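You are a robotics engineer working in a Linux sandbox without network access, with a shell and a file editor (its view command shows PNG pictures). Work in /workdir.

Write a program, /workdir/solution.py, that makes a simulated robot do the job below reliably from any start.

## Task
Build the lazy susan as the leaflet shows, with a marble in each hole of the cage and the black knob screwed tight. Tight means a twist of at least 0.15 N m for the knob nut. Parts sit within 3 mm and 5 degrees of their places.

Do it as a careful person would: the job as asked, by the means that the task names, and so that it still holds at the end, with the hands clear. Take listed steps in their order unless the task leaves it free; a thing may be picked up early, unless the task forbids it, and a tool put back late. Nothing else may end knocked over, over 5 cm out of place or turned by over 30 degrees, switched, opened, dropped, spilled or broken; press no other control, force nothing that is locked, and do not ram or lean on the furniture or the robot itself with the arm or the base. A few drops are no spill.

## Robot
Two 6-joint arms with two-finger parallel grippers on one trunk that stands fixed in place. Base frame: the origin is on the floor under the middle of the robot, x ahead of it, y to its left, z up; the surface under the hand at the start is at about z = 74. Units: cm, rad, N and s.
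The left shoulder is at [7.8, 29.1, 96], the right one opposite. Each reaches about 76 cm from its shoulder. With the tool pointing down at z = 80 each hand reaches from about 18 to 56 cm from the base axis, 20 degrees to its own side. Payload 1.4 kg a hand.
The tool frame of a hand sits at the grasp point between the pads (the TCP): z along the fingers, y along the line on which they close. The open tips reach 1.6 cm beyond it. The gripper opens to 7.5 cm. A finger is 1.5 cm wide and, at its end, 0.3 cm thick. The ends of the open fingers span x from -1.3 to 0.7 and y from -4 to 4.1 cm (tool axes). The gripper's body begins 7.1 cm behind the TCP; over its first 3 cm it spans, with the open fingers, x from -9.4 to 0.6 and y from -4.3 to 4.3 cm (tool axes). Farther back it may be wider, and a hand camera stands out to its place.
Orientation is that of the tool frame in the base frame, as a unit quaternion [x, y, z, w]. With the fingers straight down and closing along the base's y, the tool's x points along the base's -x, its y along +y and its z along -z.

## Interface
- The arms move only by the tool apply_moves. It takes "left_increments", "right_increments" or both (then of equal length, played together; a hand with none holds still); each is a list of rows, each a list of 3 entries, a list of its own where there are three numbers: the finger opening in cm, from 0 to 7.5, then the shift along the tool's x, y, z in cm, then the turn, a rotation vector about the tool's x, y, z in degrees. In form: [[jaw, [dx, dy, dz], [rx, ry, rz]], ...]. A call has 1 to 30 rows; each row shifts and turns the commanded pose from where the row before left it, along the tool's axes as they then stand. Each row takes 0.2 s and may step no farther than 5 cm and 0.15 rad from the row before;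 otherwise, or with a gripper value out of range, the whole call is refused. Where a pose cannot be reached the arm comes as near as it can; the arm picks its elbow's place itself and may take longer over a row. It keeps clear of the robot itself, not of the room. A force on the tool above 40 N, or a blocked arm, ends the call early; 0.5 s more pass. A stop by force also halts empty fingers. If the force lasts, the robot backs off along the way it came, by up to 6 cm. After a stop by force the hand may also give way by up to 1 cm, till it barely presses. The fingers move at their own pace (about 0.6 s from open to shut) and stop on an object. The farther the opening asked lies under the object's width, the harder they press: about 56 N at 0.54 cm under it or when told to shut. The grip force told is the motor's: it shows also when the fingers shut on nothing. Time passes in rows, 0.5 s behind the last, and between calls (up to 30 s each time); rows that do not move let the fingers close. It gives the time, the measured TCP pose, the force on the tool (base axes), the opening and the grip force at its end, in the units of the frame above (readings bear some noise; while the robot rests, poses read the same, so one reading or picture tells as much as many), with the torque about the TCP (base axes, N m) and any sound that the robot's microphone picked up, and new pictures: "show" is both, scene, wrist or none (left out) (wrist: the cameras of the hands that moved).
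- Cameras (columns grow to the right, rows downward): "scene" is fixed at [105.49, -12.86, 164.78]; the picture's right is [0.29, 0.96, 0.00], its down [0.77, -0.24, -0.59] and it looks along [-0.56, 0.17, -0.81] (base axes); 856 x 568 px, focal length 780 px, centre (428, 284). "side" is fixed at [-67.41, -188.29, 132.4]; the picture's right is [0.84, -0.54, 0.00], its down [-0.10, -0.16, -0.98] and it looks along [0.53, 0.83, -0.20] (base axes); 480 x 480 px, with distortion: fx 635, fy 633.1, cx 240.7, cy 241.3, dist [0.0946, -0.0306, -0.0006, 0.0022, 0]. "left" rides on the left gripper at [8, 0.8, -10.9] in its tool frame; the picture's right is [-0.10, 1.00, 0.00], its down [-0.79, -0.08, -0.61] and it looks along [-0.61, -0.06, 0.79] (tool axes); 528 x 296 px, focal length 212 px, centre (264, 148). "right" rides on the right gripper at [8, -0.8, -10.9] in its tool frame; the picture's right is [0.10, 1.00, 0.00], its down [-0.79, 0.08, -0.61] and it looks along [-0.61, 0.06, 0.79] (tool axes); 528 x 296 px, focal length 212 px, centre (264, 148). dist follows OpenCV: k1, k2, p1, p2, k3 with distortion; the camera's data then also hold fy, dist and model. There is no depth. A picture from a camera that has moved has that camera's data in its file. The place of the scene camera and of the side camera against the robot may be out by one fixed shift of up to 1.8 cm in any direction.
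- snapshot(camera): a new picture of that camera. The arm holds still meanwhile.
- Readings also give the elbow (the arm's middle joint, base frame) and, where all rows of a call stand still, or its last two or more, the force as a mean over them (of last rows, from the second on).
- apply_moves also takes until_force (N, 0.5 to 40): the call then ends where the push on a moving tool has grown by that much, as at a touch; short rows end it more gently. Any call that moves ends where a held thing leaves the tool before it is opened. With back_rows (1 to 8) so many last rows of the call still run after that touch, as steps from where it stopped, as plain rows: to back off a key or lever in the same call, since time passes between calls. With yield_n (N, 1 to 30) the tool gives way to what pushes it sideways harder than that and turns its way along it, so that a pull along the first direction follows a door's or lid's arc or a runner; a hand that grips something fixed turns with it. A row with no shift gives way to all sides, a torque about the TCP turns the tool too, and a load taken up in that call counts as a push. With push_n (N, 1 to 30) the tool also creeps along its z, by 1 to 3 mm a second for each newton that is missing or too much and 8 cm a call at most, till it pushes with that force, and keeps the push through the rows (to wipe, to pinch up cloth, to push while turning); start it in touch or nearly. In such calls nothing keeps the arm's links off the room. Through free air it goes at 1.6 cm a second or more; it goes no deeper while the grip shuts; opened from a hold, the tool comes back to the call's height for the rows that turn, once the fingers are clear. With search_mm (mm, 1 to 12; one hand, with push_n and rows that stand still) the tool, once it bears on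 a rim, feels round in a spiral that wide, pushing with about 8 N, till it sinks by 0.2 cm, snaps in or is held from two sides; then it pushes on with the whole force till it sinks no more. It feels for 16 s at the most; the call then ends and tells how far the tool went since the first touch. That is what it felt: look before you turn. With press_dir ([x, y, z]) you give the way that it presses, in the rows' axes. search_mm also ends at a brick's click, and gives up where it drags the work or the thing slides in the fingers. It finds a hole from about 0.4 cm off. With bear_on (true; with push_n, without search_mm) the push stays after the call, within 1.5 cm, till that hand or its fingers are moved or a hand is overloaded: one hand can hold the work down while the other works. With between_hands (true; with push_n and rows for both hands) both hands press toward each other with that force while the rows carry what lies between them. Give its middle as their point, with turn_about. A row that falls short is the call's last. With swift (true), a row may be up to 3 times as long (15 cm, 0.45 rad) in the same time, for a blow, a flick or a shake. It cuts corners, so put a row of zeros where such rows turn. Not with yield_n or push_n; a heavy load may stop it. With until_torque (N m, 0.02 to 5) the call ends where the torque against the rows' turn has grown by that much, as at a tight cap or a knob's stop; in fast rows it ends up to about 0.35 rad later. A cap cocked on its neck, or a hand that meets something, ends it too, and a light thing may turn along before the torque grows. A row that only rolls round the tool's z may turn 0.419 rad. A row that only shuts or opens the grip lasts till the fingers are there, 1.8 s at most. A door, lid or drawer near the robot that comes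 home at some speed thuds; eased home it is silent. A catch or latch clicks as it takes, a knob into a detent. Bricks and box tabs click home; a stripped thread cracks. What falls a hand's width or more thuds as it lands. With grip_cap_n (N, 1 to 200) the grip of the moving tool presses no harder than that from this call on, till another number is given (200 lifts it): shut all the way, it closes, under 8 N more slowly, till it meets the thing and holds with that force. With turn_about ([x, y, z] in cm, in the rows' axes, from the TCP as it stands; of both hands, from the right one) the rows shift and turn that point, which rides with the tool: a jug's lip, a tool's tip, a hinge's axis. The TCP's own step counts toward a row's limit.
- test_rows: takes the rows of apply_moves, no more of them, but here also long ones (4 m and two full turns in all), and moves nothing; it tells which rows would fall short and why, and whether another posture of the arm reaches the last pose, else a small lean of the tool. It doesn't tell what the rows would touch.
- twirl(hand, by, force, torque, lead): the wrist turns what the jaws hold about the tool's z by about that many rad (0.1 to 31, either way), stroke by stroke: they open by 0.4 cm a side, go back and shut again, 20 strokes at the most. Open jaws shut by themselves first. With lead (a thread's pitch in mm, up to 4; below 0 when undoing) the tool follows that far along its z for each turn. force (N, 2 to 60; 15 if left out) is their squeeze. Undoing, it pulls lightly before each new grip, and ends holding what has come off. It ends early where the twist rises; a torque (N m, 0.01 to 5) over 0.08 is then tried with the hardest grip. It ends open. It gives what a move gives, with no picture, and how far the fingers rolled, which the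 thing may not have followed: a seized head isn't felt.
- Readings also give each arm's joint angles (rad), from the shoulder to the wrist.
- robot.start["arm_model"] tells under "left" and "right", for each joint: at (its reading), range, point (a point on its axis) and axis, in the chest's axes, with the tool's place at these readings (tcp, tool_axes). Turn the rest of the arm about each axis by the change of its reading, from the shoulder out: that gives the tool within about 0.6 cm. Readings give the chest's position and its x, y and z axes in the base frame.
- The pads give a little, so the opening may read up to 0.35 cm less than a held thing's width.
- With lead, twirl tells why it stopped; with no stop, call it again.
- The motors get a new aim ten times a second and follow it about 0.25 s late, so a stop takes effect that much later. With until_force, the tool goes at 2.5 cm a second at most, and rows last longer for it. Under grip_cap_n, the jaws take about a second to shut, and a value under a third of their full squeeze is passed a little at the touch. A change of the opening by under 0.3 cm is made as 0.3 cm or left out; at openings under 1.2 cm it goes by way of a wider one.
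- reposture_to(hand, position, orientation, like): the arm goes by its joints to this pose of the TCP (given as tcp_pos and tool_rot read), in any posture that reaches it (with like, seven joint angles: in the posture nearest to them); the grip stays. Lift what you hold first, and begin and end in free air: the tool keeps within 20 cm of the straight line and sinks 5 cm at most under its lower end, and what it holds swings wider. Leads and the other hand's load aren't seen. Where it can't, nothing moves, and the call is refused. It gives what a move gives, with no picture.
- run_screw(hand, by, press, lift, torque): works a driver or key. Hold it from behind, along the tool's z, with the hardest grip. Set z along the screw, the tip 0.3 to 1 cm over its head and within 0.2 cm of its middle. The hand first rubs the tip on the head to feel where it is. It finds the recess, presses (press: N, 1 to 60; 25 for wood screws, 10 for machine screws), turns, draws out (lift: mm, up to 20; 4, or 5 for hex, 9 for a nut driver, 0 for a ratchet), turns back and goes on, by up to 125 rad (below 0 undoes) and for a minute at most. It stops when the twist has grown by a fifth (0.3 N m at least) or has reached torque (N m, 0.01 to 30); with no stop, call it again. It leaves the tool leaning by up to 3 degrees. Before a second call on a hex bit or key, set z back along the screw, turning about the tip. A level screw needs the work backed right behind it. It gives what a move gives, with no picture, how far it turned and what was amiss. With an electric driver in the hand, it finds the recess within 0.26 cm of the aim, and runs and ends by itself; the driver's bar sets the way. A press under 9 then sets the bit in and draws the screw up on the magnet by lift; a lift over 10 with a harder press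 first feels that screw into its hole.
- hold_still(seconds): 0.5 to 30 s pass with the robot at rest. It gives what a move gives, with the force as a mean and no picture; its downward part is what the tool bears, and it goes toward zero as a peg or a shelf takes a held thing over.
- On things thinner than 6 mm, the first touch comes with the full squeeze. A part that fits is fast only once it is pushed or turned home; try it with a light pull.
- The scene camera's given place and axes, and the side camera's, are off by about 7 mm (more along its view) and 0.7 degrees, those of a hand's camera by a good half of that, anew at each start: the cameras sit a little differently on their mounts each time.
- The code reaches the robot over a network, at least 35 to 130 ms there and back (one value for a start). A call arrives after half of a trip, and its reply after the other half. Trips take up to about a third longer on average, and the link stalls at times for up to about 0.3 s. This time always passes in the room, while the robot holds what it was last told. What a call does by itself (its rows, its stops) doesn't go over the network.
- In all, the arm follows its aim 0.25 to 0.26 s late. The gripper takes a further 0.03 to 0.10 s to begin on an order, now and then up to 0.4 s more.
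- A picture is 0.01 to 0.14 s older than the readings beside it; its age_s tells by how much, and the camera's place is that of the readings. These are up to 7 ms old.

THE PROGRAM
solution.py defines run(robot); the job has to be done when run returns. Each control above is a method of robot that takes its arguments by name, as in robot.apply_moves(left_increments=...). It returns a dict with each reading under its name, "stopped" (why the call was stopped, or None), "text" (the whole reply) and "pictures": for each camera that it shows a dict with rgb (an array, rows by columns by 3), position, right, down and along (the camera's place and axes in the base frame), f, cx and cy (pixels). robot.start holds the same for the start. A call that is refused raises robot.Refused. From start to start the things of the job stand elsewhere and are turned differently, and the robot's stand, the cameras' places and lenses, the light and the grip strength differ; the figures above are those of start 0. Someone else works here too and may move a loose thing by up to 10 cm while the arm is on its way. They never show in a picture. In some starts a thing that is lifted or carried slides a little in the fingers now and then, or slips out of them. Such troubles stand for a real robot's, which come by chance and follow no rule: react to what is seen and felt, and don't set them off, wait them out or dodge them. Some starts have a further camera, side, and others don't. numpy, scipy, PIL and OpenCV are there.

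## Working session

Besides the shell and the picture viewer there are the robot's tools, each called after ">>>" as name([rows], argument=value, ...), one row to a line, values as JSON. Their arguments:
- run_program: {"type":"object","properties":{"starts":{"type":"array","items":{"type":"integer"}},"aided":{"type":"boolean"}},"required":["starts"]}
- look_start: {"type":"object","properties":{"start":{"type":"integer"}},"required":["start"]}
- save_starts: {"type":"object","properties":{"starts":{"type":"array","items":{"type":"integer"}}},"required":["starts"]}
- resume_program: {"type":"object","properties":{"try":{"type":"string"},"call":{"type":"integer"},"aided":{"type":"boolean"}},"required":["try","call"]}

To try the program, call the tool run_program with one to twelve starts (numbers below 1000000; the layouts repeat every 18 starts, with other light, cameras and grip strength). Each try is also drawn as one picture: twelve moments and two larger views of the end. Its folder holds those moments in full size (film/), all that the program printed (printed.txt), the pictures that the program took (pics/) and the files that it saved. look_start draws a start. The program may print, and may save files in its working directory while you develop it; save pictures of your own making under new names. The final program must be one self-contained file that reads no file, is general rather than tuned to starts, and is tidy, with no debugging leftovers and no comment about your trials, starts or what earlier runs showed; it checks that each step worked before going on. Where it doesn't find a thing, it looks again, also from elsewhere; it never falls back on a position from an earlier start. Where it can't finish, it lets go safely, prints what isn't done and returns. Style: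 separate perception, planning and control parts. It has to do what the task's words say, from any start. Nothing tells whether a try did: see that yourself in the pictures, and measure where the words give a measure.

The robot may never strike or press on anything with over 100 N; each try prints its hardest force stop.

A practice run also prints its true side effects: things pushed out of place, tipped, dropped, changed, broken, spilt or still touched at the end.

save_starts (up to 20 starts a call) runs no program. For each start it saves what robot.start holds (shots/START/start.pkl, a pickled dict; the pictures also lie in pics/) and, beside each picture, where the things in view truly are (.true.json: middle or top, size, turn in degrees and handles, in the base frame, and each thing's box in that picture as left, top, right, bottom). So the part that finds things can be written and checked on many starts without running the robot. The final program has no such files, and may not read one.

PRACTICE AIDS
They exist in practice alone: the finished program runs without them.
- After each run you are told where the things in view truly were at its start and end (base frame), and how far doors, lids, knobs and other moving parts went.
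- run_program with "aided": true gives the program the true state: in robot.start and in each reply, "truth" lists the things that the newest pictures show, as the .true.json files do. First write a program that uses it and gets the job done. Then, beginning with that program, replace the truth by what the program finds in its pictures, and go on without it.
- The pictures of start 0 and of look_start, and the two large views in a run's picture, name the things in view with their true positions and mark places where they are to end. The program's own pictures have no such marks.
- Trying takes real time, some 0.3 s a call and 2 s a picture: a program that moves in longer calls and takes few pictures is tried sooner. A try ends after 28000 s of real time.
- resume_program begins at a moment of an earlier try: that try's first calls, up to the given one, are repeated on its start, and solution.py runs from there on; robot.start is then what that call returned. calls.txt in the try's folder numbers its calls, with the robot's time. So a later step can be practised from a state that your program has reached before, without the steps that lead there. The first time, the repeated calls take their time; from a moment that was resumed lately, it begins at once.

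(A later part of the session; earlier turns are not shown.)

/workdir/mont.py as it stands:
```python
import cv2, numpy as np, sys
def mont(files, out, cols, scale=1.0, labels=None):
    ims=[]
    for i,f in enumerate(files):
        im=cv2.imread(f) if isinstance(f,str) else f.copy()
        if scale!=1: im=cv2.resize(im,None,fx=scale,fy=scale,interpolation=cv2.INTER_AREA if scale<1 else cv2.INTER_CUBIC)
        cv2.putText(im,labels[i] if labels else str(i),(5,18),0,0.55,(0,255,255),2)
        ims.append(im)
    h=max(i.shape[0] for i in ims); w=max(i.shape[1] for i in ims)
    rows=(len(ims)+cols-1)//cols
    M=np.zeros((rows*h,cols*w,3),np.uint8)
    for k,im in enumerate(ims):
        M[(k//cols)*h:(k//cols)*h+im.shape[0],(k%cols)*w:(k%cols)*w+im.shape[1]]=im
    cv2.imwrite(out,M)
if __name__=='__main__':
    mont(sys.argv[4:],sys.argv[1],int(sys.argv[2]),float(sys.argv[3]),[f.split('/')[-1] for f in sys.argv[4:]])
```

```bash
cd /workdir && cat src/f_control.py; sed -n 1,260p src/g_job.py
```

```text
# ---------------------------------------------------------------- control

TOUCH_N = 10.0
STIFFNESS = 30.0  # N for each cm that the command lies beyond a touch
OUT_OF_REACH = "out of reach"


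def askew(turn):
    """Whether a turn that is missing matters to a round part."""
    return np.linalg.norm(turn * [1, 1, 0.4]) > 1.3 * DEG


class Mishap(Exception):
    """A step went wrong in a way that another attempt may mend."""


class Hand:
    """Moves one arm to true poses, works its fingers and takes its pictures."""

    def __init__(self, robot, side):
        self.robot, self.side, self.reply = robot, side, robot.start
        picture = robot.start["pictures"][side]
        axes = Rotation.from_matrix(np.array([picture["right"], picture["down"], picture["along"]]).T).as_matrix()
        self.given_mount = inverse(self.reading) @ make_pose(picture["position"], axes)
        self.model = ArmModel(robot.start, side, self.given_mount)
        self.mounts = []
        self.aim, self.opening = self.reading, min(self.read("grip_width"), 7.5)
        self.load = self.taken_at = self.stop = None

    def read(self, name):
        return self.reply[f"{self.side}_{name}"]

    @property
    def reading(self):
        return make_pose(self.read("tcp_pos"), Rotation.from_quat(self.read("tool_rot")).as_matrix())

    @property
    def joints(self):
        return np.array(self.read("joint angles"))[JOINTS]

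    @property
    def pose(self):
        return self.model.true_tool(self.joints, self.reading)

    @property
    def push(self):
        """How hard the tool presses down."""
        return self.reply.get(f"{self.side}_mean force", self.read("ft_force"))[2]

    def send(self, aims=(), still=1, step=3.0, **options):
        """Commands these poses, then some still rows; returns why the arm stopped early, if it did."""
        rows = []
        for aim in aims:
            change = difference(aim, self.aim)
            count = int(max(np.linalg.norm(change[:3]) / step, np.linalg.norm(change[3:]) / 0.145)) + 1
            for _ in range(count):
                shift, turn = (change / count).reshape(2, 3)
                axes = self.aim[:3, :3]
                rows.append([self.opening, (shift @ axes).tolist(), (turn @ axes / DEG).tolist()])
                self.aim = moved(self.aim, shift, turn)
        rows += [[self.opening, [0, 0, 0], [0, 0, 0]]] * still
        for first in range(0, len(rows), 30):
            self.reply = self.robot.apply_moves(**{f"{self.side}_increments": rows[first:first + 30]}, **options)
            self.stop = self.reply["stopped"] or (OUT_OF_REACH if OUT_OF_REACH in self.reply["text"] else None)
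            if self.stop:
                self.aim = self.reading
                break
        if self.load and self.read("grip_width") < 0.6 * self.load.shape.grip.width:
            name, self.load = self.load.shape.name, None
            raise Mishap(f"the {name} slipped out of the fingers")
        return self.stop

    def follow(self, poses, **options):
        """Goes through true poses, keeping the lead that the command has over the arm."""
        aims, joints = [], self.joints
        for pose in poses:
            reading, joints = self.model.as_read(pose, joints)
            if joints is None:
                raise Mishap(f"a pose is out of the {self.side} arm's reach")
            aims.append(moved(self.aim, *difference(reading, self.reading).reshape(2, 3)))
        return self.send(aims, **options)

    def move(self, goal, **options):
        if self.follow(glide(self.pose, goal), **options) and not self.is_near(goal):
            raise Mishap(f"the {self.side} arm stopped: {self.stop}")

    def travel(self, goal, height=CRUISE_Z):
        """Goes to a pose over everything that is lower than the height."""
        for _ in range(2):
            poses = route(self.model, self.pose, goal, self.read("grip_width"), self.load, height)
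            if not self.follow(poses, step=3.2) or self.is_near(goal):
                return
            if self.stop != OUT_OF_REACH:
                break
        raise Mishap(f"the {self.side} arm stopped: {self.stop}")

    def is_near(self, goal):
        """Whether the arm, at the edge of its reach, has got near enough to a pose."""
        return self.stop == OUT_OF_REACH and np.linalg.norm(difference(goal, self.pose)[:3]) < 3

    @property
    def foot(self):
        """The pose that fine moves steer, in the tool frame: that of the held part, or else the tool's own."""
        return self.load.pose if self.load else np.eye(4)

    def miss(self, goal):
        return difference(goal @ self.foot, self.pose @ self.foot)

    def swing(self, shift):
        return self.model.swing(self.joints, (self.reading @ self.foot)[:3, 3], shift)

    def nudge(self, shift, turn=(0, 0, 0), step=1.0):
        return self.send([moved(self.aim @ self.foot, shift, turn) @ inverse(self.foot)], step=step)

    def creep(self, shift):
        """Shifts by the big joints alone: they follow finely, whereas those of the wrist stick and slip."""
        return self.nudge(shift, self.swing(shift), step=0.5)

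    def settle(self, goal, tolerance=0.1):
        """Works off what the soft joints leave between the tool and a goal close by."""
        for _ in range(7):
            shift, turn = self.miss(goal).reshape(2, 3)
            if np.linalg.norm(shift) < tolerance and not askew(turn) or self.push > TOUCH_N:
                break
            if askew(turn - self.swing(shift)):
                self.nudge(0.9 * shift, 0.8 * turn)
            else:
                self.creep(0.9 * shift)

    def advance(self, goal, direction=-UP, step=0.5, force=TOUCH_N, finely=False):
        """Steps along a line to the goal, or till the tool presses with this force; returns the way left."""
        for _ in range(40):
            shift, turn = self.miss(goal).reshape(2, 3)
            left = shift @ direction
            if left < 0.05 or self.push > force or self.stop not in (None, OUT_OF_REACH):
                break
            across, along = 0.6 * (shift - left * direction), min(step, left + 0.03) * direction
            if finely:
                self.creep(across + along)
            else:
                self.nudge(across + along, self.swing(across) + 0.6 * turn * askew(turn), step=0.4)
        return left

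    def ease(self):
        """Takes the push off the tool without lifting it."""
        for _ in range(5):
            if self.push < 5:
                break
            self.nudge(min((self.push - 2) / (1.3 * STIFFNESS), 0.5) * UP)

    def open(self, opening):
        self.load = None
        if opening != self.opening:
            self.opening = opening
            self.send(still=3)

    def shut(self, force):
        """Closes the fingers; returns how wide they stay."""
        self.opening = 0.0
        self.send(still=3, grip_cap_n=force)
        return self.read("grip_width")

    def look(self, learn_mount=False):
        """A view from where the hand is; open fingers in it can tell where the camera sits against them."""
        self.send(show="wrist")
        if not self.load and np.linalg.norm(difference(self.aim, self.reading)[3:]) > 2 * DEG:
            self.aim = self.reading
        picture, opening = self.reply["pictures"][self.side], self.read("grip_width")
        mount = measure_mount(picture, opening, self.given_mount) if learn_mount else None
        if mount is not None:
            self.mounts.append(difference(mount, self.given_mount))
            self.model.mount = moved(self.given_mount, *np.median(self.mounts, 0).reshape(2, 3))
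        camera, slope = self.model.correct(self.joints, self.reading)
        doubt = slope @ self.model.covariance @ slope.T + spread(0.1, 0.1, 0.2 * DEG, 0.2 * DEG)
        return View(picture, camera, doubt, self.pose, opening)

    def carried(self):
        """What the fingers hold, in the base frame."""
        return [self.load._replace(pose=self.pose @ self.load.pose)] if self.load else []


# ---------------------------------------------------------------- the job

# How high over the table each part's foot meets the post that it fits closely.
ENTRIES = {BUSH: BOLT_TIP, CAGE: 7.5, TOP: 7.5, WASHER: BOLT_TIP, KNOB: BOLT_TIP}
# Offsets from a post's axis to try in turn; each list follows a fresh measurement.
PROBES = [[radius * rotation(2 * np.pi * k / count * UP)[0] for radius, count in rings for k in range(count)]
          for rings in ([(0, 2), (0.18, 5)], [(0, 1), (0.15, 4), (0.32, 9)], [(0, 1), (0.22, 6), (0.45, 12)])]
THREAD_START, THREAD_PITCH = 9.15, 0.125
STROKE_FROM, STROKE_TO = 36 * DEG, -72 * DEG
# In N m: about what the wrist's friction reads as, and how far beyond that the knob is turned.
FREE_TWIST, TIGHT_TWIST = 0.08, 0.35
ATTEMPTS = 5


class Unfinished(Exception):
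    """The job can't be carried on."""


class Job:
    """Knows what lies where and what is built so far, and takes the leaflet's steps in turn."""

    def __init__(self, robot):
        self.hands = [Hand(robot, side) for side in ("right", "left")]
        self.loose, self.parts, self.filled, self.failed_yaws = [], [], [], []
        self.stack = self.site = self.watched = None
        self.busy, self.knob_on = self.hands[0], False
        self.centre = np.mean([hand.model.foot for hand in self.hands], 0) * [1, 1, 0] + [34, 0, TABLE_Z]
        self.landmarks = 0

    def steps(self):
        return [("setting the base within reach", self.place_base),
                ("the bush on the bolt", lambda: self.add(BUSH)),
                ("the cage on the bush", lambda: self.add(CAGE)),
                ("a marble in each hole", self.fill_cage),
                ("the top on the marbles", lambda: self.add(TOP)),
                ("the washer on the bolt", lambda: self.add(WASHER)),
                ("the knob screwed tight", self.fasten_knob)]

    # Hands

    def other(self, hand):
        return self.hands[hand is self.hands[0]]

    def nearest(self, thing):
        return min(self.hands, key=lambda hand: apart(hand.model.foot, thing.pose[:3, 3]))

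    def rest(self, hand):
        goal = rest_pose(hand.model, self.stack.pose[:3, 3] if self.stack else self.centre)
        if np.linalg.norm(difference(goal, hand.pose)[:3]) > 4:
            hand.travel(goal)

    def work_with(self, hand):
        self.rest(self.other(hand))
        return hand

    def let_go(self):
        """Puts back what a hand still holds and draws the hands up."""
        for hand in self.hands:
            try:
                if hand.load:
                    self.put_back(hand)
            except Mishap as further:
                print(f"Also: {further}.")
            if hand.opening == 0:
                hand.open(6.5)
            rise = CRUISE_Z - lowest(hand.pose, hand.opening)
            if rise > 1:
                hand.nudge(2 * UP)
                hand.nudge((rise - 2) * UP, step=3.0)

    def withdraw(self):
        self.let_go()
        for hand in self.hands:
            try:
                self.rest(hand)
            except Mishap as mishap:
                print(f"Also: {mishap}.")

    def put_back(self, hand):
        thing, grasp = hand.load, hand.taken_at
        hand.travel(raised(grasp, 2.5))
        hand.advance(raised(grasp, -0.3))
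        self.release(hand)
        self.loose.append(at_rest(thing._replace(pose=grasp @ thing.pose), 0.5))

    # Finding things

    def is_loose(self, thing):
        """Whether a sighting is of something within reach that isn't seated in the stack."""
        place = thing.pose[:3, 3]
        if apart(self.nearest(thing).model.foot, place) > FARTHEST:
            return False
        if not self.stack:
            return True
        if apart(place, self.stack.pose[:3, 3]) < BASE.radius and place[2] < TABLE_Z + 1.3:
            return False
        seats = [apply(self.stack.pose, [*hole, 0]) for hole in [(0, 0), *self.filled]]
        return min(apart(place, seat) for seat in seats) > 1.8

    def note(self, thing):
        twins = [other for other in self.loose if other.shape is thing.shape
                 and apart(other.pose[:3, 3], thing.pose[:3, 3]) < 1.6 * thing.shape.radius]
        if all(thing.support > twin.support for twin in twins):
            self.forget(twins)
            self.loose.append(at_rest(thing, 0.5))

    def forget(self, things):
        self.loose = [thing for thing in self.loose if not any(thing is other for other in things)]

    def survey(self, hand, views, shapes):
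        """Looks over the table, and over what is built on the base, for things of these shapes."""
        self.work_with(hand).open(7.5)
        for pose in survey_poses(hand.model, views):
            hand.travel(pose)
            view, blockers = hand.look(), [self.stack] if self.stack else []
            for shape in shapes:
                place = view.eye * [1, 1, 0] + 18 * hand.model.outward(view.eye) + (TABLE_Z + 0.5) * UP
                found = scan(view, shape, place, 42, blockers=blockers)
                if self.parts and shape.radius < 2:
                    deck = SEATS[TOP] + 1.2 if TOP in self.parts else 2.4
                    found += scan(view, shape, apply(self.stack.pose, deck * UP), 9)
                for thing in filter(self.is_loose, found):
                    self.note(thing)

    def candidates(self, shape):
        """Yields the places where such a part may lie, the likeliest first, and looks round for more."""
        searches = [(hand, views) for views in SURVEY_ROUNDS for hand in (self.busy, self.other(self.busy))]
        for search in [None, *searches]:
            if search:
                self.survey(*search, [shape])
            least = 0.0 if search is searches[-1] else 0.7
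            while likely := [thing for thing in self.loose if thing.shape is shape and thing.support > least]:
                best = max(likely, key=lambda thing: thing.support)
                self.forget([best])
                yield best

    def obstacles(self):
        return [thing for thing in self.loose if thing.support > 0.7] + ([self.stack] if self.stack else [])

    def see_stack(self, hand, view, stack, reach=12.0, added=()):
        """The stack as a view shows it, standing on the table about where it was; None if it doesn't show."""
        shape = assembly([*self.parts, *added], self.filled)
        guess = Thing(shape, on_table(stack.pose), spread(0.3, 0.05, 0.2 * DEG, 10 * DEG))
        return find_again(view, guess, reach, hand.carried() + self.other(hand).carried(),
                          lambda found: abs(found.pose[2, 3] - TABLE_Z) < 1.2)

    def search_stack(self, hand):
        for looker in (hand, self.other(hand)):
            self.rest(looker)
        for looker in (self.other(hand), hand):
            found = self.see_stack(looker, looker.look(), self.stack, 24.0)
            if found:
                self.stack = found
                return
        raise Mishap("the stack isn't to be seen")

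    def is_astray(self):
        place = self.stack.pose[:3, 3]
        return apart(place, self.site) > 3 or any(apart(place, hand.model.foot) > FARTHEST_WORK for hand in self.hands)

    def go_over_stack(self, hand, pose_over, anywhere=False):
        """Brings a hand to its pose over the stack, which has to be on its site; returns the view from there."""
        for _ in range(5):
            if self.is_astray() and not anywhere:
                self.restore_stack(self.other(hand))
                self.work_with(hand)
            hand.travel(pose_over(), CRUISE_Z - 1)
            view, before = hand.look(), self.stack
            found = self.see_stack(hand, view, before)
            if not found:
                self.search_stack(hand)
                continue
            self.stack = found
            if apart(found.pose[:3, 3], before.pose[:3, 3]) < 2:
                return view
        raise Mishap("the stack isn't where it was seen")

    def restore_stack(self, hand):
        """Carries a stack that has been moved back to its site, by the end of its bolt."""
        def grasp():
            pose = plan_grasp(hand.model, self.stack)
            if pose is None:
                raise Mishap("the stack is out of reach")
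            return pose

        self.work_with(hand).open(BASE.grip.opening)
        self.stack = self.stack._replace(shape=assembly(self.parts, self.filled))
        self.go_over_stack(hand, lambda: backed(grasp(), 7), anywhere=True)
        self.grasp(hand, at_rest(self.stack), grasp())
        hand.move(raised(hand.pose, 2), step=0.4)
        self.set_on_site(hand, 1.0)

    def set_on_site(self, hand, clearance):
        """Carries the base, with what is on it, this high over the table to the site and sets it down."""
        goal = moved(hand.taken_at, (self.site - (hand.taken_at @ hand.load.pose)[:3, 3]) * [1, 1, 0])
        hand.travel(raised(goal, 2), TABLE_Z + clearance)
        if hand.advance(raised(goal, -1.5), step=0.5, force=4) > 3:
            raise Mishap("the base came down on something")
        pose = upright(self.site, heading((hand.pose @ hand.load.pose)[:3, 0]))
        self.stack = Thing(assembly(self.parts, self.filled), pose, spread(1, 0.05, DEG, 5 * DEG))
        self.release(hand)

    def calibrate(self, hand, base):
        """Learns an arm's errors from views of the base; returns the base as that arm then sees it."""
        self.work_with(hand).open(7.5)
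        seen, self.landmarks = 0, self.landmarks + 1
        for viewing in CALIBRATION_VIEWS:
            pose = viewpoint(hand.model, apply(base.pose, 2 * UP), *viewing)
            if pose is None:
                continue
            hand.travel(pose)
            view = hand.look(learn_mount=True)
            found = find_again(view, base._replace(covariance=spread(0.7 if seen else 2, 0.05, 0.1 * DEG, DEG)))
            if not found:
                continue
            self.landmarks += seen > 1 and apart(found.pose[:3, 3], base.pose[:3, 3]) > 2.5
            in_camera = inverse(view.camera) @ found.pose
            hand.model.learn(Sighting(hand.joints, hand.reading, in_camera, found.covariance, self.landmarks))
            place = apply(hand.pose @ hand.model.mount, in_camera[:3, 3])
            base, seen = at_rest(found._replace(pose=on_table(make_pose(place)))), seen + 1
        if seen < 4:
            raise Mishap("the base didn't show in enough views")
        return base

    # Picking up and putting down

    def inspect(self, thing):
        """Looks at a candidate from near by; returns the hand, the thing and its grasp, or None if it isn't there."""
        for _ in range(3):
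            hand = self.nearest(thing)
            grasp = plan_grasp(hand.model, thing, self.obstacles())
            if grasp is None:
                return None
            self.work_with(hand).open(thing.shape.grip.opening)
            hand.travel(backed(grasp, 9.5))
            view, before = hand.look(), thing
            thing = find_again(view, before, wanted=self.is_loose)
            if not thing:
                return None
            self.forget([other for other in self.loose if apart(other.pose[:3, 3], thing.pose[:3, 3]) < 1.5])
            thing = at_rest(thing)
            if apart(thing.pose[:3, 3], before.pose[:3, 3]) < 2.5:
                grasp = plan_grasp(hand.model, thing, self.obstacles(), view, self.failed_yaws)
                return None if grasp is None else (hand, thing, grasp)
        return None

    def grasp(self, hand, thing, grasp, blockers=()):
        """Closes the fingers on a thing that has just been seen from near by."""
        grip, name = thing.shape.grip, thing.shape.name
        if abs(yaw_of(grasp) - yaw_of(hand.pose)) > 10 * DEG:
            hand.move(backed(grasp, 7))
        hand.move(backed(grasp, 3.3), step=1.5)
        seen = recognise(hand.look(), thing, blockers)
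        if not seen:
            self.loose.append(thing)
            raise Mishap(f"the {name} is no longer where it was")
        thing = at_rest(seen)
        grasp = gripping(thing, grasp[:3, :3])
        hand.settle(backed(grasp, 2.8), 0.25)
        if hand.advance(grasp, grasp[:3, 2], 0.8) > 0.4:
```

```bash
cd /workdir && sed -n 260,622p src/g_job.py
```

```text
        if hand.advance(grasp, grasp[:3, 2], 0.8) > 0.4:
            self.failed_yaws.append(yaw_of(grasp))
            self.loose.append(thing)
            raise Mishap(f"the fingers met something beside the {name}")
        hand.ease()
        if abs(hand.shut(grip.force) - grip.width) > 0.35:
            self.loose.append(thing)
            raise Mishap(f"the fingers didn't close on the {name}")
        held = inverse(hand.pose) @ thing.pose
        held[1, 3] -= apply(held, grip.height * UP)[1]
        hand.load, hand.taken_at, self.failed_yaws, self.busy = thing._replace(pose=held), hand.pose, [], hand

    def fetch(self, shape, prepare=None):
        """Finds such a part and lifts it; returns the hand that holds it."""
        for thing in self.candidates(shape):
            if prepare:
                prepare(thing)
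            found = self.inspect(thing)
            if found:
                hand = found[0]
                self.grasp(*found)
                hand.move(raised(hand.pose, 2.5), step=0.6)
                return hand
        raise Unfinished(f"no {shape.name} is to be found within reach")

    def release(self, hand, opening=None):
        hand.ease()
        hand.open(opening or hand.load.shape.grip.opening)
        hand.move(raised(hand.pose, 2.5), step=1.0)

    def check_load(self, hand, view):
        load = measure_load(view, hand.load)
        if not load and hand.load.shape is not MARBLE:
            raise Mishap(f"the {hand.load.shape.name} doesn't sit right in the fingers")
        hand.load = load or hand.load

    # The steps

    def repeat(self, attempt, count=ATTEMPTS):
        """Makes attempts till one tells that its step is done."""
        for _ in range(count):
            try:
                if attempt():
                    return
            except Mishap as mishap:
                print(f"Trying again: {mishap}.")
                self.let_go()
        raise Unfinished(f"{count} attempts weren't enough")

    def place_base(self):
        for hand in self.hands:
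            hand.open(7.5)
            self.rest(hand)
        self.repeat(self.move_base)
        self.repeat(self.learn_site)
        for hand in self.hands[::-1]:
            self.survey(hand, SURVEY_ROUNDS[0], list(SEATS))

    def move_base(self):
        """Carries the base by its bolt to where both hands can work over it."""
        base = next(self.candidates(BASE), None)
        if not base:
            raise Unfinished("no base is to be found within reach")
        hand = self.nearest(base)
        if not hand.model.sightings:
            base = self.calibrate(hand, base)
        views = []
        for offset in SITE_VIEWS:
            hand.travel(viewpoint(hand.model, self.centre + offset, 0, 12, 0, 0, 35))
            views.append(hand.look())
        self.site = choose_site(views, base, [each.model.foot for each in self.hands])
        self.loose = [base]
        self.set_on_site(self.fetch(BASE), 6.0)
        return True

    def learn_site(self):
        """Calibrates both arms on the base where it now stands, and ties their frames together there."""
        first, second = self.busy, self.other(self.busy)
        by_first = self.stack = self.calibrate(first, self.stack._replace(shape=BASE))
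        self.stack = self.calibrate(second, by_first)
        again = self.see_stack(first, self.work_with(first).look(), by_first)
        if not again or apart(again.pose[:3, 3], by_first.pose[:3, 3]) > 1.5:
            raise Mishap("the base didn't stay where it was")
        second.model.origin += (by_first.pose - self.stack.pose)[:3, 3]
        self.stack = by_first
        return True

    def over_bolt(self, hand, load, height):
        """The tool pose that holds a part over the bolt with its foot at this height over the table."""
        yaw = hand.model.bearing(self.stack.pose[:3, 3]) + (STROKE_FROM if load.shape is KNOB else 0)
        return carrying(load, self.stack.pose @ make_pose(height * UP), yaw)

    def preview(self, thing):
        """Measures the stack with an empty hand from where a wide part will hide it, and from the other hand."""
        hand = self.nearest(thing)
        grasp = plan_grasp(hand.model, thing)
        if grasp is not None:
            load = thing._replace(pose=inverse(grasp) @ thing.pose)
            self.work_with(hand).open(7.5)
            self.go_over_stack(hand, lambda: self.over_bolt(hand, load, BOLT_TIP + 1.8))
            self.watched = self.see_stack(self.other(hand), self.other(hand).look(), self.stack)

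    def line_up(self, hand):
        """Holds the part over the bolt, with both freshly measured."""
        def hover():
            return self.over_bolt(hand, hand.load, BOLT_TIP + 1.8)

        if hand.load.shape.radius < 2:
            view = self.go_over_stack(hand, hover)
        else:
            hand.travel(hover(), CRUISE_Z - 1)
            watcher, before = self.other(hand), self.watched or self.stack
            self.watched = self.see_stack(watcher, watcher.look(), before, 18.0) or before
            shift = (self.watched.pose - before.pose)[:3, 3] * [1, 1, 0]
            if np.linalg.norm(shift) > 0.25:
                self.stack = self.stack._replace(pose=moved(self.stack.pose, shift))
                if self.is_astray():
                    raise Mishap("the stack has been moved")
                hand.move(hover())
            view = hand.look()
        if hand.load.shape is KNOB:
            # From higher up, the top's dark rim lies right behind the knob's outline.
            hand.settle(self.over_bolt(hand, hand.load, BOLT_TIP + 0.8), 0.2)
            view = hand.look()
        self.check_load(hand, view)

    def foot_height(self, hand):
        return (hand.pose @ hand.load.pose)[2, 3] - self.stack.pose[2, 3]

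    def probe(self, hand, rim, offset):
        """Lowers the held part at the end of its post, this far off the axis; returns where its foot stops."""
        def at(height):
            return moved(self.over_bolt(hand, hand.load, rim + height), offset)

        hand.settle(at(0.4), 0.07)
        hand.advance(at(-0.35), step=0.2, force=9, finely=True)
        hand.advance(at(-0.9), step=0.25, force=9)
        return self.foot_height(hand)

    def lift_off(self, hand):
        hand.creep((0.45 + max(hand.push, 0) / STIFFNESS) * UP)

    def thread(self, hand):
        """Gets the held part's hole onto its post, probing round about if it comes down on the post's end."""
        part = hand.load.shape
        for offsets in PROBES:
            rim, depth = ENTRIES[part], 0.6
            self.line_up(hand)
            hand.settle(self.over_bolt(hand, hand.load, BOLT_TIP + 1.2), 0.2)
            hand.advance(self.over_bolt(hand, hand.load, rim + 0.5))
            if part is KNOB:
                # The knob sinks too little for the camera's height to tell, so the bolt's end is felt first.
                rim, depth = self.probe(hand, rim, 0.7 * hand.pose[:3, 1] * [1, 1, 0]), 0.25
                self.lift_off(hand)
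            for offset in offsets:
                height = self.probe(hand, rim, offset)
                if height < rim - depth:
                    return
                if height > rim + 0.7:
                    break
                self.lift_off(hand)
            hand.move(raised(hand.pose, BOLT_TIP + 1.5 - self.foot_height(hand)), step=0.6)
        raise Mishap(f"the {part.name} didn't go onto its post")

    def press_home(self, hand):
        """Slides the part down its post and lets go; where it catches, it is lifted, set straight and shifted."""
        part = hand.load.shape
        for offset, firmest in zip(PROBES[0][1:], range(24, 36, 2)):
            goal = raised(hand.pose, SEATS[part] - 0.3 - self.foot_height(hand))
            if hand.advance(raised(goal, 0.8), force=firmest if part is CAGE else 20) < 0.3:
                hand.advance(goal, step=0.3, force=firmest + 4 if part is CAGE else TOUCH_N)
                break
            self.lift_off(hand)
            hand.load = measure_load(hand.look(), hand.load) or hand.load
            hand.settle(moved(self.over_bolt(hand, hand.load, self.foot_height(hand)), 0.6 * offset), 0.07)
        self.stack = self.stack._replace(pose=on_table(hand.pose @ hand.load.pose))
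        self.release(hand)

    def post(self, part):
        """What of the stack stands up through a part."""
        return self.stack._replace(shape=assembly([BUSH] if part in (CAGE, TOP) else []))

    def on_post(self, view, part):
        """The part as it shows on the stack's axis, seated or higher up; None if it isn't there."""
        doubt = spread(0.1, 0.35, (3 if part.radius > 2 else 0.5) * DEG, 10 * DEG)
        guesses = [Thing(part, self.stack.pose @ make_pose(height * UP), doubt)
                   for height in np.arange(SEATS[part], BOLT_TIP + 0.5, 1.0)]
        found = [thing for thing in (recognise(view, guess, [self.post(part)]) for guess in guesses) if thing]
        return max(found, key=lambda thing: thing.support, default=None)

    def overlook(self, hand):
        """A pose from which a hand sees the whole stack."""
        pose = viewpoint(hand.model, apply(self.stack.pose, 4 * UP), 0, 8, 0, 0, 25)
        if pose is None:
            raise Mishap(f"the stack is out of the {hand.side} hand's reach")
        return pose

    def look_on_post(self, part):
        """Looks from one side and then from the other; returns the hand that sees the part there, and the part."""
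        for hand in (self.busy, self.other(self.busy)):
            self.work_with(hand).open(part.grip.opening)
            hand.travel(self.overlook(hand))
            view = hand.look()
            seen = self.on_post(view, part)
            if not seen and (stack := self.see_stack(hand, view, self.stack, added=[part])):
                self.stack = self.stack._replace(pose=stack.pose)
                seen = self.on_post(view, part)
            if seen:
                return hand, seen
        return None, None

    def add(self, part):
        """Sets a part on the stack and sees that it sits in its place."""
        threaded = False

        def attempt():
            nonlocal threaded
            hand, seen = self.look_on_post(part) if threaded else (None, None)
            if seen and seen.pose[2, 3] - TABLE_Z < SEATS[part] + 0.35 + 2 * np.sqrt(seen.covariance[2, 2]):
                self.parts.append(part)
                self.stack = Thing(assembly(self.parts, self.filled), on_table(seen.pose), self.stack.covariance)
                return True
            if seen:
                self.grasp(hand, at_rest(seen), plan_grasp(hand.model, seen), [self.post(part)])
            else:
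                hand = self.fetch(part, self.preview if part.radius > 2 else None)
                threaded = True
                self.thread(hand)
            self.press_home(hand)
            return False

        self.repeat(attempt, ATTEMPTS + 1)

    def fill_cage(self):
        self.repeat(self.add_marble, len(HOLES) + 2 * ATTEMPTS)

    def count_marbles(self, hand):
        hand.open(7.5)
        view = self.go_over_stack(hand, lambda: self.overlook(hand))
        self.filled = filled_holes(view, self.stack, self.filled)
        self.stack = self.stack._replace(shape=assembly(self.parts, self.filled))

    def add_marble(self):
        """Counts the marbles in the cage, and adds one if a hole is empty."""
        self.count_marbles(self.work_with(self.busy))
        if len(self.filled) == len(HOLES):
            return True
        hand = self.fetch(MARBLE)
        hole = max((hole for hole in HOLES if hole not in self.filled),
                   key=lambda hole: apart(apply(self.stack.pose, [*hole, 0]), hand.model.foot))

        def marble_at(hole, height):
            return Thing(MARBLE, self.stack.pose @ make_pose([*hole, height]), None)

        def drop_pose():
            neighbours = [marble_at(other, SEATS[MARBLE]) for other in self.filled]
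            pose = plan_grasp(hand.model, marble_at(hole, SEATS[CAGE] + 0.71), [self.stack, *neighbours])
            if pose is None:
                raise Mishap("a hole of the cage is out of reach")
            return pose

        counted = self.stack
        self.check_load(hand, self.go_over_stack(hand, lambda: raised(drop_pose(), 8.5)))
        if abs(difference(self.stack.pose, counted.pose)[5]) > 15 * DEG:
            raise Mishap("the cage has turned since its marbles were counted")
        pose = drop_pose()
        miss = marble_at(hole, 0).pose[:3, 3] - apply(pose @ hand.load.pose, [0, 0, MARBLE.height / 2])
        pose = moved(pose, miss * [1, 1, 0])
        hand.move(raised(pose, 2.5), step=1.5)
        hand.settle(raised(pose, 2.2), 0.2)
        hand.advance(pose, step=0.8)
        hand.settle(pose, 0.15)
        if np.linalg.norm(hand.miss(pose)[:2]) > 0.6:
            raise Mishap("the marble didn't get over its hole")
        self.release(hand, 3.2)
        self.filled.append(hole)
        return False

    def fasten_knob(self):
        self.repeat(self.screw_knob)
        self.parts.append(KNOB)

    def screw_knob(self):
        """Sets the knob on the bolt unless it stands there, and turns it stroke by stroke till it is tight."""
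        hand, knob = self.busy, None
        if self.knob_on:
            knob = self.on_post(self.go_over_stack(self.work_with(hand), lambda: self.overlook(hand)), KNOB)
        if knob:
            height = knob.pose[2, 3] - self.stack.pose[2, 3]
            hand.open(6.5)
            hand.travel(raised(self.knob_grip(hand, height, STROKE_TO), 4))
            hand.move(self.knob_grip(hand, height, STROKE_TO), step=1.0)
        else:
            hand, height = self.fetch(KNOB), THREAD_START
            self.thread(hand)
            hand.ease()
            self.knob_on = True
        twists = [FREE_TWIST] * 3
        for _ in range(36):
            if not hand.load:
                self.regrip_knob(hand, height)
            tight = self.stroke(hand, twists)
            hand.open(6.5)
            height = max(height + THREAD_PITCH * (STROKE_TO - STROKE_FROM) / (2 * np.pi), SEATS[KNOB])
            if tight:
                hand.move(raised(hand.pose, 4), step=1.0)
                knob = self.on_post(self.go_over_stack(hand, lambda: self.overlook(hand)), KNOB)
                return knob is not None and knob.pose[2, 3] - self.stack.pose[2, 3] < SEATS[KNOB] + 0.5
        raise Mishap("the knob doesn't get tight")

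    def knob_grip(self, hand, height, swing):
        knob = Thing(KNOB, levelled(self.stack.pose @ make_pose(height * UP)), None)
        return gripping(knob, tool_axes(hand.model.bearing(knob.pose[:3, 3]) + swing, 0))

    def regrip_knob(self, hand, height):
        """Turns the open hand back, a little too far so that the joints' play is taken up, and grips again."""
        hand.move(self.knob_grip(hand, height, STROKE_FROM + 20 * DEG))
        hand.move(self.knob_grip(hand, height, STROKE_FROM + 10 * DEG))
        knob = Thing(KNOB, self.stack.pose @ make_pose(height * UP), None)
        stack = recognise(hand.look(), at_rest(self.stack), [knob])
        if not stack:
            raise Mishap("the stack isn't where it was")
        self.stack = stack
        grasp = self.knob_grip(hand, height, STROKE_FROM)
        hand.move(grasp)
        hand.settle(grasp, 0.2)
        if abs(hand.shut(KNOB.grip.force) - KNOB.grip.width) > 0.35:
            raise Mishap("the fingers didn't close on the knob")

    def stroke(self, hand, twists):
        """Turns the gripped knob clockwise as far as a stroke goes; returns whether it got tight."""
        start, axis = hand.pose, make_pose(apply(self.stack.pose, BOLT_TIP * UP))
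        if hand.load:
            axis, hand.load = make_pose((start @ hand.load.pose)[:3, 3]), None

        def turned(angle):
            return axis @ upright(THREAD_PITCH * angle / (2 * np.pi) * UP, angle) @ inverse(axis) @ start

        for part in np.split(np.arange(1, 19) / 18 * (STROKE_TO - STROKE_FROM), 3):
            stop = hand.follow([turned(angle) for angle in part], still=2, until_torque=0.3)
            twists.append(hand.read("torque")[2])
            free = np.median(twists)
            if stop or twists[-1] > free + 0.6 * TIGHT_TWIST:
                for _ in range(8):
                    if hand.read("torque")[2] > free + TIGHT_TWIST:
                        break
                    hand.follow([turned(yaw_of(hand.pose) - yaw_of(start) - 2 * DEG)], still=2)
                if hand.read("torque")[2] > free + 0.7 * TIGHT_TWIST:
                    return True
        return False


def run(robot):
    job = Job(robot)
    steps = job.steps()
    try:
        while steps:
            steps[0][1]()
            steps.pop(0)
        print("The lazy susan is built.")
    except (Unfinished, Mishap, robot.Refused) as reason:
        print(f"Stopped: {reason}. Not done: {', '.join(name for name, _ in steps)}.")
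    job.withdraw()
```

```bash
cd /workdir && cat dev.py build.py s.sh lv.py | head -220; grep -n PRINT runs/028_start3021/say.txt; grep -n PRINT runs/028_start3020/say.txt; ls runs/028_start3021
```

```text
# ---- development hooks
import pickle, sys, time, traceback
np.set_printoptions(precision=2, suppress=True, linewidth=220)
_NAMES = {'base': 'turntable base', 'stack': 'turntable base', 'bush': 'bush', 'cage': 'marble cage', 'marble': 'marble', 'top': 'turntable top', 'washer': 'thick washer', 'knob': 'knob nut'}
_D = dict(views=[], fits=[], truth=[], t=0, calls=0, depth=0, job=None)
_F = open('say.txt', 'w')
def say(*a): print('%6.1f c%d' % (_D['t'], _D['calls']), *a, file=_F, flush=True)
def _caller(skip=('send', 'nudge', 'follow', 'w', '_caller', 'apply_moves', '<lambda>', '<genexpr>', '<listcomp>'), n=3):
    return '<'.join([f.name for f in traceback.extract_stack()[::-1] if f.name not in skip][:n])
def _truth(shape, pose, T=None):
    ts = [t for t in (T or _D['truth']) if t['name'] == _NAMES.get(shape.name)]
    if not ts: return ''
    h = 9.6 if shape.name == 'stack' else shape.height
    c = apply(pose, [0, 0, h / 2]); t = min(ts, key=lambda t: np.linalg.norm(c - t['centre']))
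    return 'err %s tilt %s/%.1f' % (c - t['centre'], t['tilt'], lean_of(pose) / DEG)
class _Robot:
    def __init__(s, r): s.r = r; s.start = r.start; s.Refused = r.Refused
    def apply_moves(s, **kw):
        rep = s.r.apply_moves(**kw); side = 'left' if 'left_increments' in kw else 'right'; rows = kw[side + '_increments']
        _D['t'] = rep['time_s']; _D['calls'] += 1
        if rep.get('pictures') and 'truth' in rep: _D['truth'] = rep['truth']
        h = [h for h in _D['job'].hands if h.side == side][0]; old = h.reply; h.reply = rep
        extra = [l for l in rep['text'].split('\n') if not l.startswith(('left_', 'right_', 'chest', 'time', 'right j', 'left j', 'truth', 'taken'))]
        P = h.pose
        say(' .', side[0], _caller(), 'n', len(rows), 'p', P[:3, 3], 'yt %.0f %.0f' % (yaw_of(P) / DEG, np.arccos(-P[2, 2]) / DEG), 'lag', difference(h.reading, h.aim)[:3], 'F', np.array(rep[side + '_ft_force']), 'Tz', rep[side + '_torque'][2], 'w', rep[side + '_grip_width'], ' '.join(extra)[:300])
        extra = [l for l in extra if not l.startswith('stops so far')]
        if extra: say('EXTRA', ' | '.join(extra)[:400])
        h.reply = old
        return rep
_look = Hand.look
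def look(s, *a, **k):
    v = _look(s, *a, **k); p = s.reply['pictures'][s.side]; v.index = len(_D['views'])
    _D['views'].append(dict(jpg=cv2.imencode('.png', p['rgb'])[1], f=p['f'], cx=p['cx'], cy=p['cy'], camera=v.camera, doubt=v.doubt, tool=v.tool, opening=v.opening, side=s.side, truth=s.reply.get('truth'), tag=_caller(('look', '_caller')), t=_D['t'], call=_D['calls'], joints=s.joints, reading=s.reading))
    say('LOOK', v.index, s.side, _D['views'][-1]['tag']); return v
Hand.look = look
def _plain(x):
    if isinstance(x, Shape): return ('S', x.name, [tuple(s) for s in x.solids], [(type(f).__name__, tuple(f)) for f in x.features], x.paint and tuple(x.paint), x.silhouette)
    if isinstance(x, Thing): return ('T', _plain(x.shape), *x[1:])
    if isinstance(x, (list, tuple)): return [_plain(y) for y in x]
    return None if callable(x) else x
def _wrap(name):
    f = globals()[name]
    def w(view, *a, **k):
        _D['depth'] += 1; t0 = time.process_time()
        try: r = f(view, *a, **k)
        finally: _D['depth'] -= 1
        if _D['depth'] == 0 or name == 'scan':
            _D['fits'].append((view.index, name, _plain(a), {q: _plain(x) for q, x in k.items()}, _plain(r)))
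            sh = a[0] if isinstance(a[0], Shape) else a[0].shape
            if not r and name != 'scan': say('FIT', view.index, name, sh.name, 'NONE')
            for x in (r if isinstance(r, list) else [r] if r else []):
                P = view.tool @ x.pose if name == 'measure_load' else x.pose
                say('FIT', view.index, name, sh.name, P[:3, 3], 'sup %.2f' % x.support, 'sd', np.sqrt(np.diag(x.covariance))[:3], _truth(sh, P), ('moved %s %s' % (difference(x.pose, a[0].pose)[:3], difference(x.pose, a[0].pose)[3:] / DEG)) if name == 'measure_load' else '', '%.1fs' % (time.process_time() - t0))
        return r
    globals()[name] = w
for _n in ('recognise', 'scan', 'find_again', 'measure_load'): _wrap(_n)
_init = Job.__init__
def _jinit(s, r): _init(s, r); _D['job'] = s
Job.__init__ = _jinit
_print = print
def print(*a, **k):
    if 'file' not in k: say('PRINT', *a)
    _print(*a, **k)
_run = run
def run(robot):
    t0 = time.time()
    try: _run(_Robot(robot))
    except Exception: say(traceback.format_exc()); _print(traceback.format_exc()[-600:])
    finally:
        say('END real %.0f cpu %.0f views %d' % (time.time() - t0, time.process_time(), len(_D['views'])))
        for h in _D['job'].hands: say('ERRORS', h.side, h.model.errors[:10] / DEG, h.model.errors[10:13], h.model.errors[13:16] / DEG, h.model.errors[16:19], h.model.errors[19:] / DEG, h.model.origin, difference(h.model.mount, h.given_mount)[:3])
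        pickle.dump(dict(views=_D['views'], fits=_D['fits']), open('log.pkl', 'wb'))
import glob,sys
code=''.join(open(f).read() for f in sorted(glob.glob('src/*.py')))
if 'final' not in sys.argv: code+='\n\n'+open('dev.py').read()
for a in sys.argv[1:]:
    if a.endswith('.py'): code+='\n\n'+open(a).read()
open('solution.py','w').write(code);compile(code,'solution.py','exec');print(len(code.split('\n')),'lines')
#!/bin/bash
# s.sh run from to [width] : log lines of calls from..to
f=$(ls -d /workdir/runs/$1* | head -1)/say.txt
awk -v a=$2 -v b=$3 '{c=substr($2,2)+0; if (c>=a && c<=b) print}' $f | grep -v 'EXTRA\|LOOK' | sed -E 's/ +/ /g; s/\[ /[/g; s/ \]/]/g; s/<(attempt|repeat|fill_cage|add_marble|run|add)//g; s/^ ?[0-9.]+ //' | cut -c1-${4:-170}
import pickle,glob,time,json,sys
exec(''.join(open(f).read() for f in sorted(glob.glob('src/*.py'))))
from mont import mont
np.set_printoptions(precision=2,suppress=True,linewidth=200)
SH={s.name:s for s in (BASE,BUSH,CAGE,MARBLE,TOP,WASHER,KNOB)}
NAMES={'turntable base':BASE,'bush':BUSH,'marble cage':CAGE,'marble':MARBLE,'turntable top':TOP,'thick washer':WASHER,'knob nut':KNOB}
_L={}
def log(run):
    if run not in _L: _L[run]=pickle.load(open(sorted(glob.glob(f'runs/{run}*'))[0]+'/log.pkl','rb'))
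    return _L[run]
def getview(run,i):
    e=log(run)['views'][i];rgb=cv2.imdecode(e['jpg'],1)
    v=View(dict(rgb=rgb,f=e['f'],cx=e['cx'],cy=e['cy']),e['camera'],e['doubt'],e['tool'],e['opening']);v.raw=rgb;v.e=e;v.index=i;return v
def unplain(x):
    if isinstance(x,tuple) and x and isinstance(x[0],str) and x[0]=='S':
        if x[1] in SH and len(x[3])==len(SH[x[1]].features): return SH[x[1]]
        return Shape(x[1],[Solid(*s) for s in x[2]],[globals()[n](*f) for n,f in x[3]],x[4] and Paint(*x[4]),None,x[5])
    if isinstance(x,tuple) and x and isinstance(x[0],str) and x[0]=='T': return Thing(unplain(x[1]),*x[2:])
    if isinstance(x,list): return [unplain(y) for y in x]
    return x
def fits(run,i): return [(n,unplain(a),{q:unplain(x) for q,x in k.items()},unplain(r)) for j,n,a,k,r in log(run)['fits'] if j==i]
def truepose(t): return upright(np.array(t['centre'])-[0,0,t['size'][2]/2],t['yaw']*DEG)
def overlay(v,things,c=None,half=None,w=528,h=None,gain=1.0):
    if c is None: z=w/528;h=int(296*z);A=np.array([[z,0,0.],[0,z,0]])
    else: z=w/2/half;h=h or int(w*.8);A=np.array([[z,0,w/2-z*c[0]],[0,z,h/2-z*c[1]]])
    im=cv2.warpAffine(np.uint8(255*(v.raw[:,:,::-1]/255.)**gain),A,(w,h),flags=cv2.INTER_CUBIC)
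    for t in things:
        o,px,n=v.edges(t.shape,t.pose,2.5,());k=v.shows(o.points,t.shape.silhouette);o,px,n=subset(o,k),px[k],n[k]
        if len(px):
            off,con=v.find_edges(px,n,o.tones,1.5)
            for p,f,k in zip(px,off,con): cv2.circle(im,tuple(np.int32(np.round(A@np.r_[p,1]))),1 if z>1.5 else 0,(0,255,0) if abs(f)<.8 and k>.05 else (0,0,255),-1)
    return im
def results(run,i):
    v=getview(run,i);out=[]
    for n,a,k,r in fits(run,i):
        for x in (r if isinstance(r,list) else [r] if r else []):
            out.append(x._replace(pose=v.tool@x.pose) if n=='measure_load' else x)
    return v,out
def zoom(v,t,things,w=400,half=None,gain=1.0):
    c=v.project(apply(t.pose,[0,0,t.shape.height/2]));half=half or min(max(26,1.35*max(t.shape.radius,t.shape.height/1.6)/v.pixel_size(t.pose[:3,3])),230)
    return overlay(v,things,c,half,w,gain=gain)
if __name__=='__main__':
    # lv.py run mode cols idx...   mode: f full, z zoom on last fit, r raw zoom
    run,mode,cols=sys.argv[1:4];ims=[];labs=[]
    for s in sys.argv[4:]:
        r,i=s.split(':') if ':' in s else (run,s)
        v,ts=results(r,int(i))
        ims.append(overlay(v,ts,w=int(mode[1:] or 528)) if mode[0]=='f' or not ts else zoom(v,ts[-1],ts if mode[0]=='z' else [],int(mode[1:] or 400)));labs.append(s+' '+v.e['tag'][:24])
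    H=max(i.shape[0] for i in ims);W=max(i.shape[1] for i in ims)
    ims=[cv2.copyMakeBorder(i,0,H-i.shape[0],0,W-i.shape[1],0) for i in ims]
    mont(ims,'v/lv.png',int(cols),1,labs)
252: 266.5 c128 PRINT Trying again: the bush slipped out of the fingers.
401: 423.8 c196 PRINT Stopped: no bush is to be found within reach. Not done: the bush on the bolt, the cage on the bush, a marble in each hole, the top on the marbles, the washer on the bolt, the knob screwed tight.
739: 806.9 c489 PRINT Trying again: a pose is out of the right arm's reach.
771: 848.8 c506 PRINT Trying again: a pose is out of the right arm's reach.
1082:1326.0 c757 PRINT The lazy susan is built.
calls.txt
film
film.png
log.pkl
pics
printed.txt
say.txt
solution.py
```

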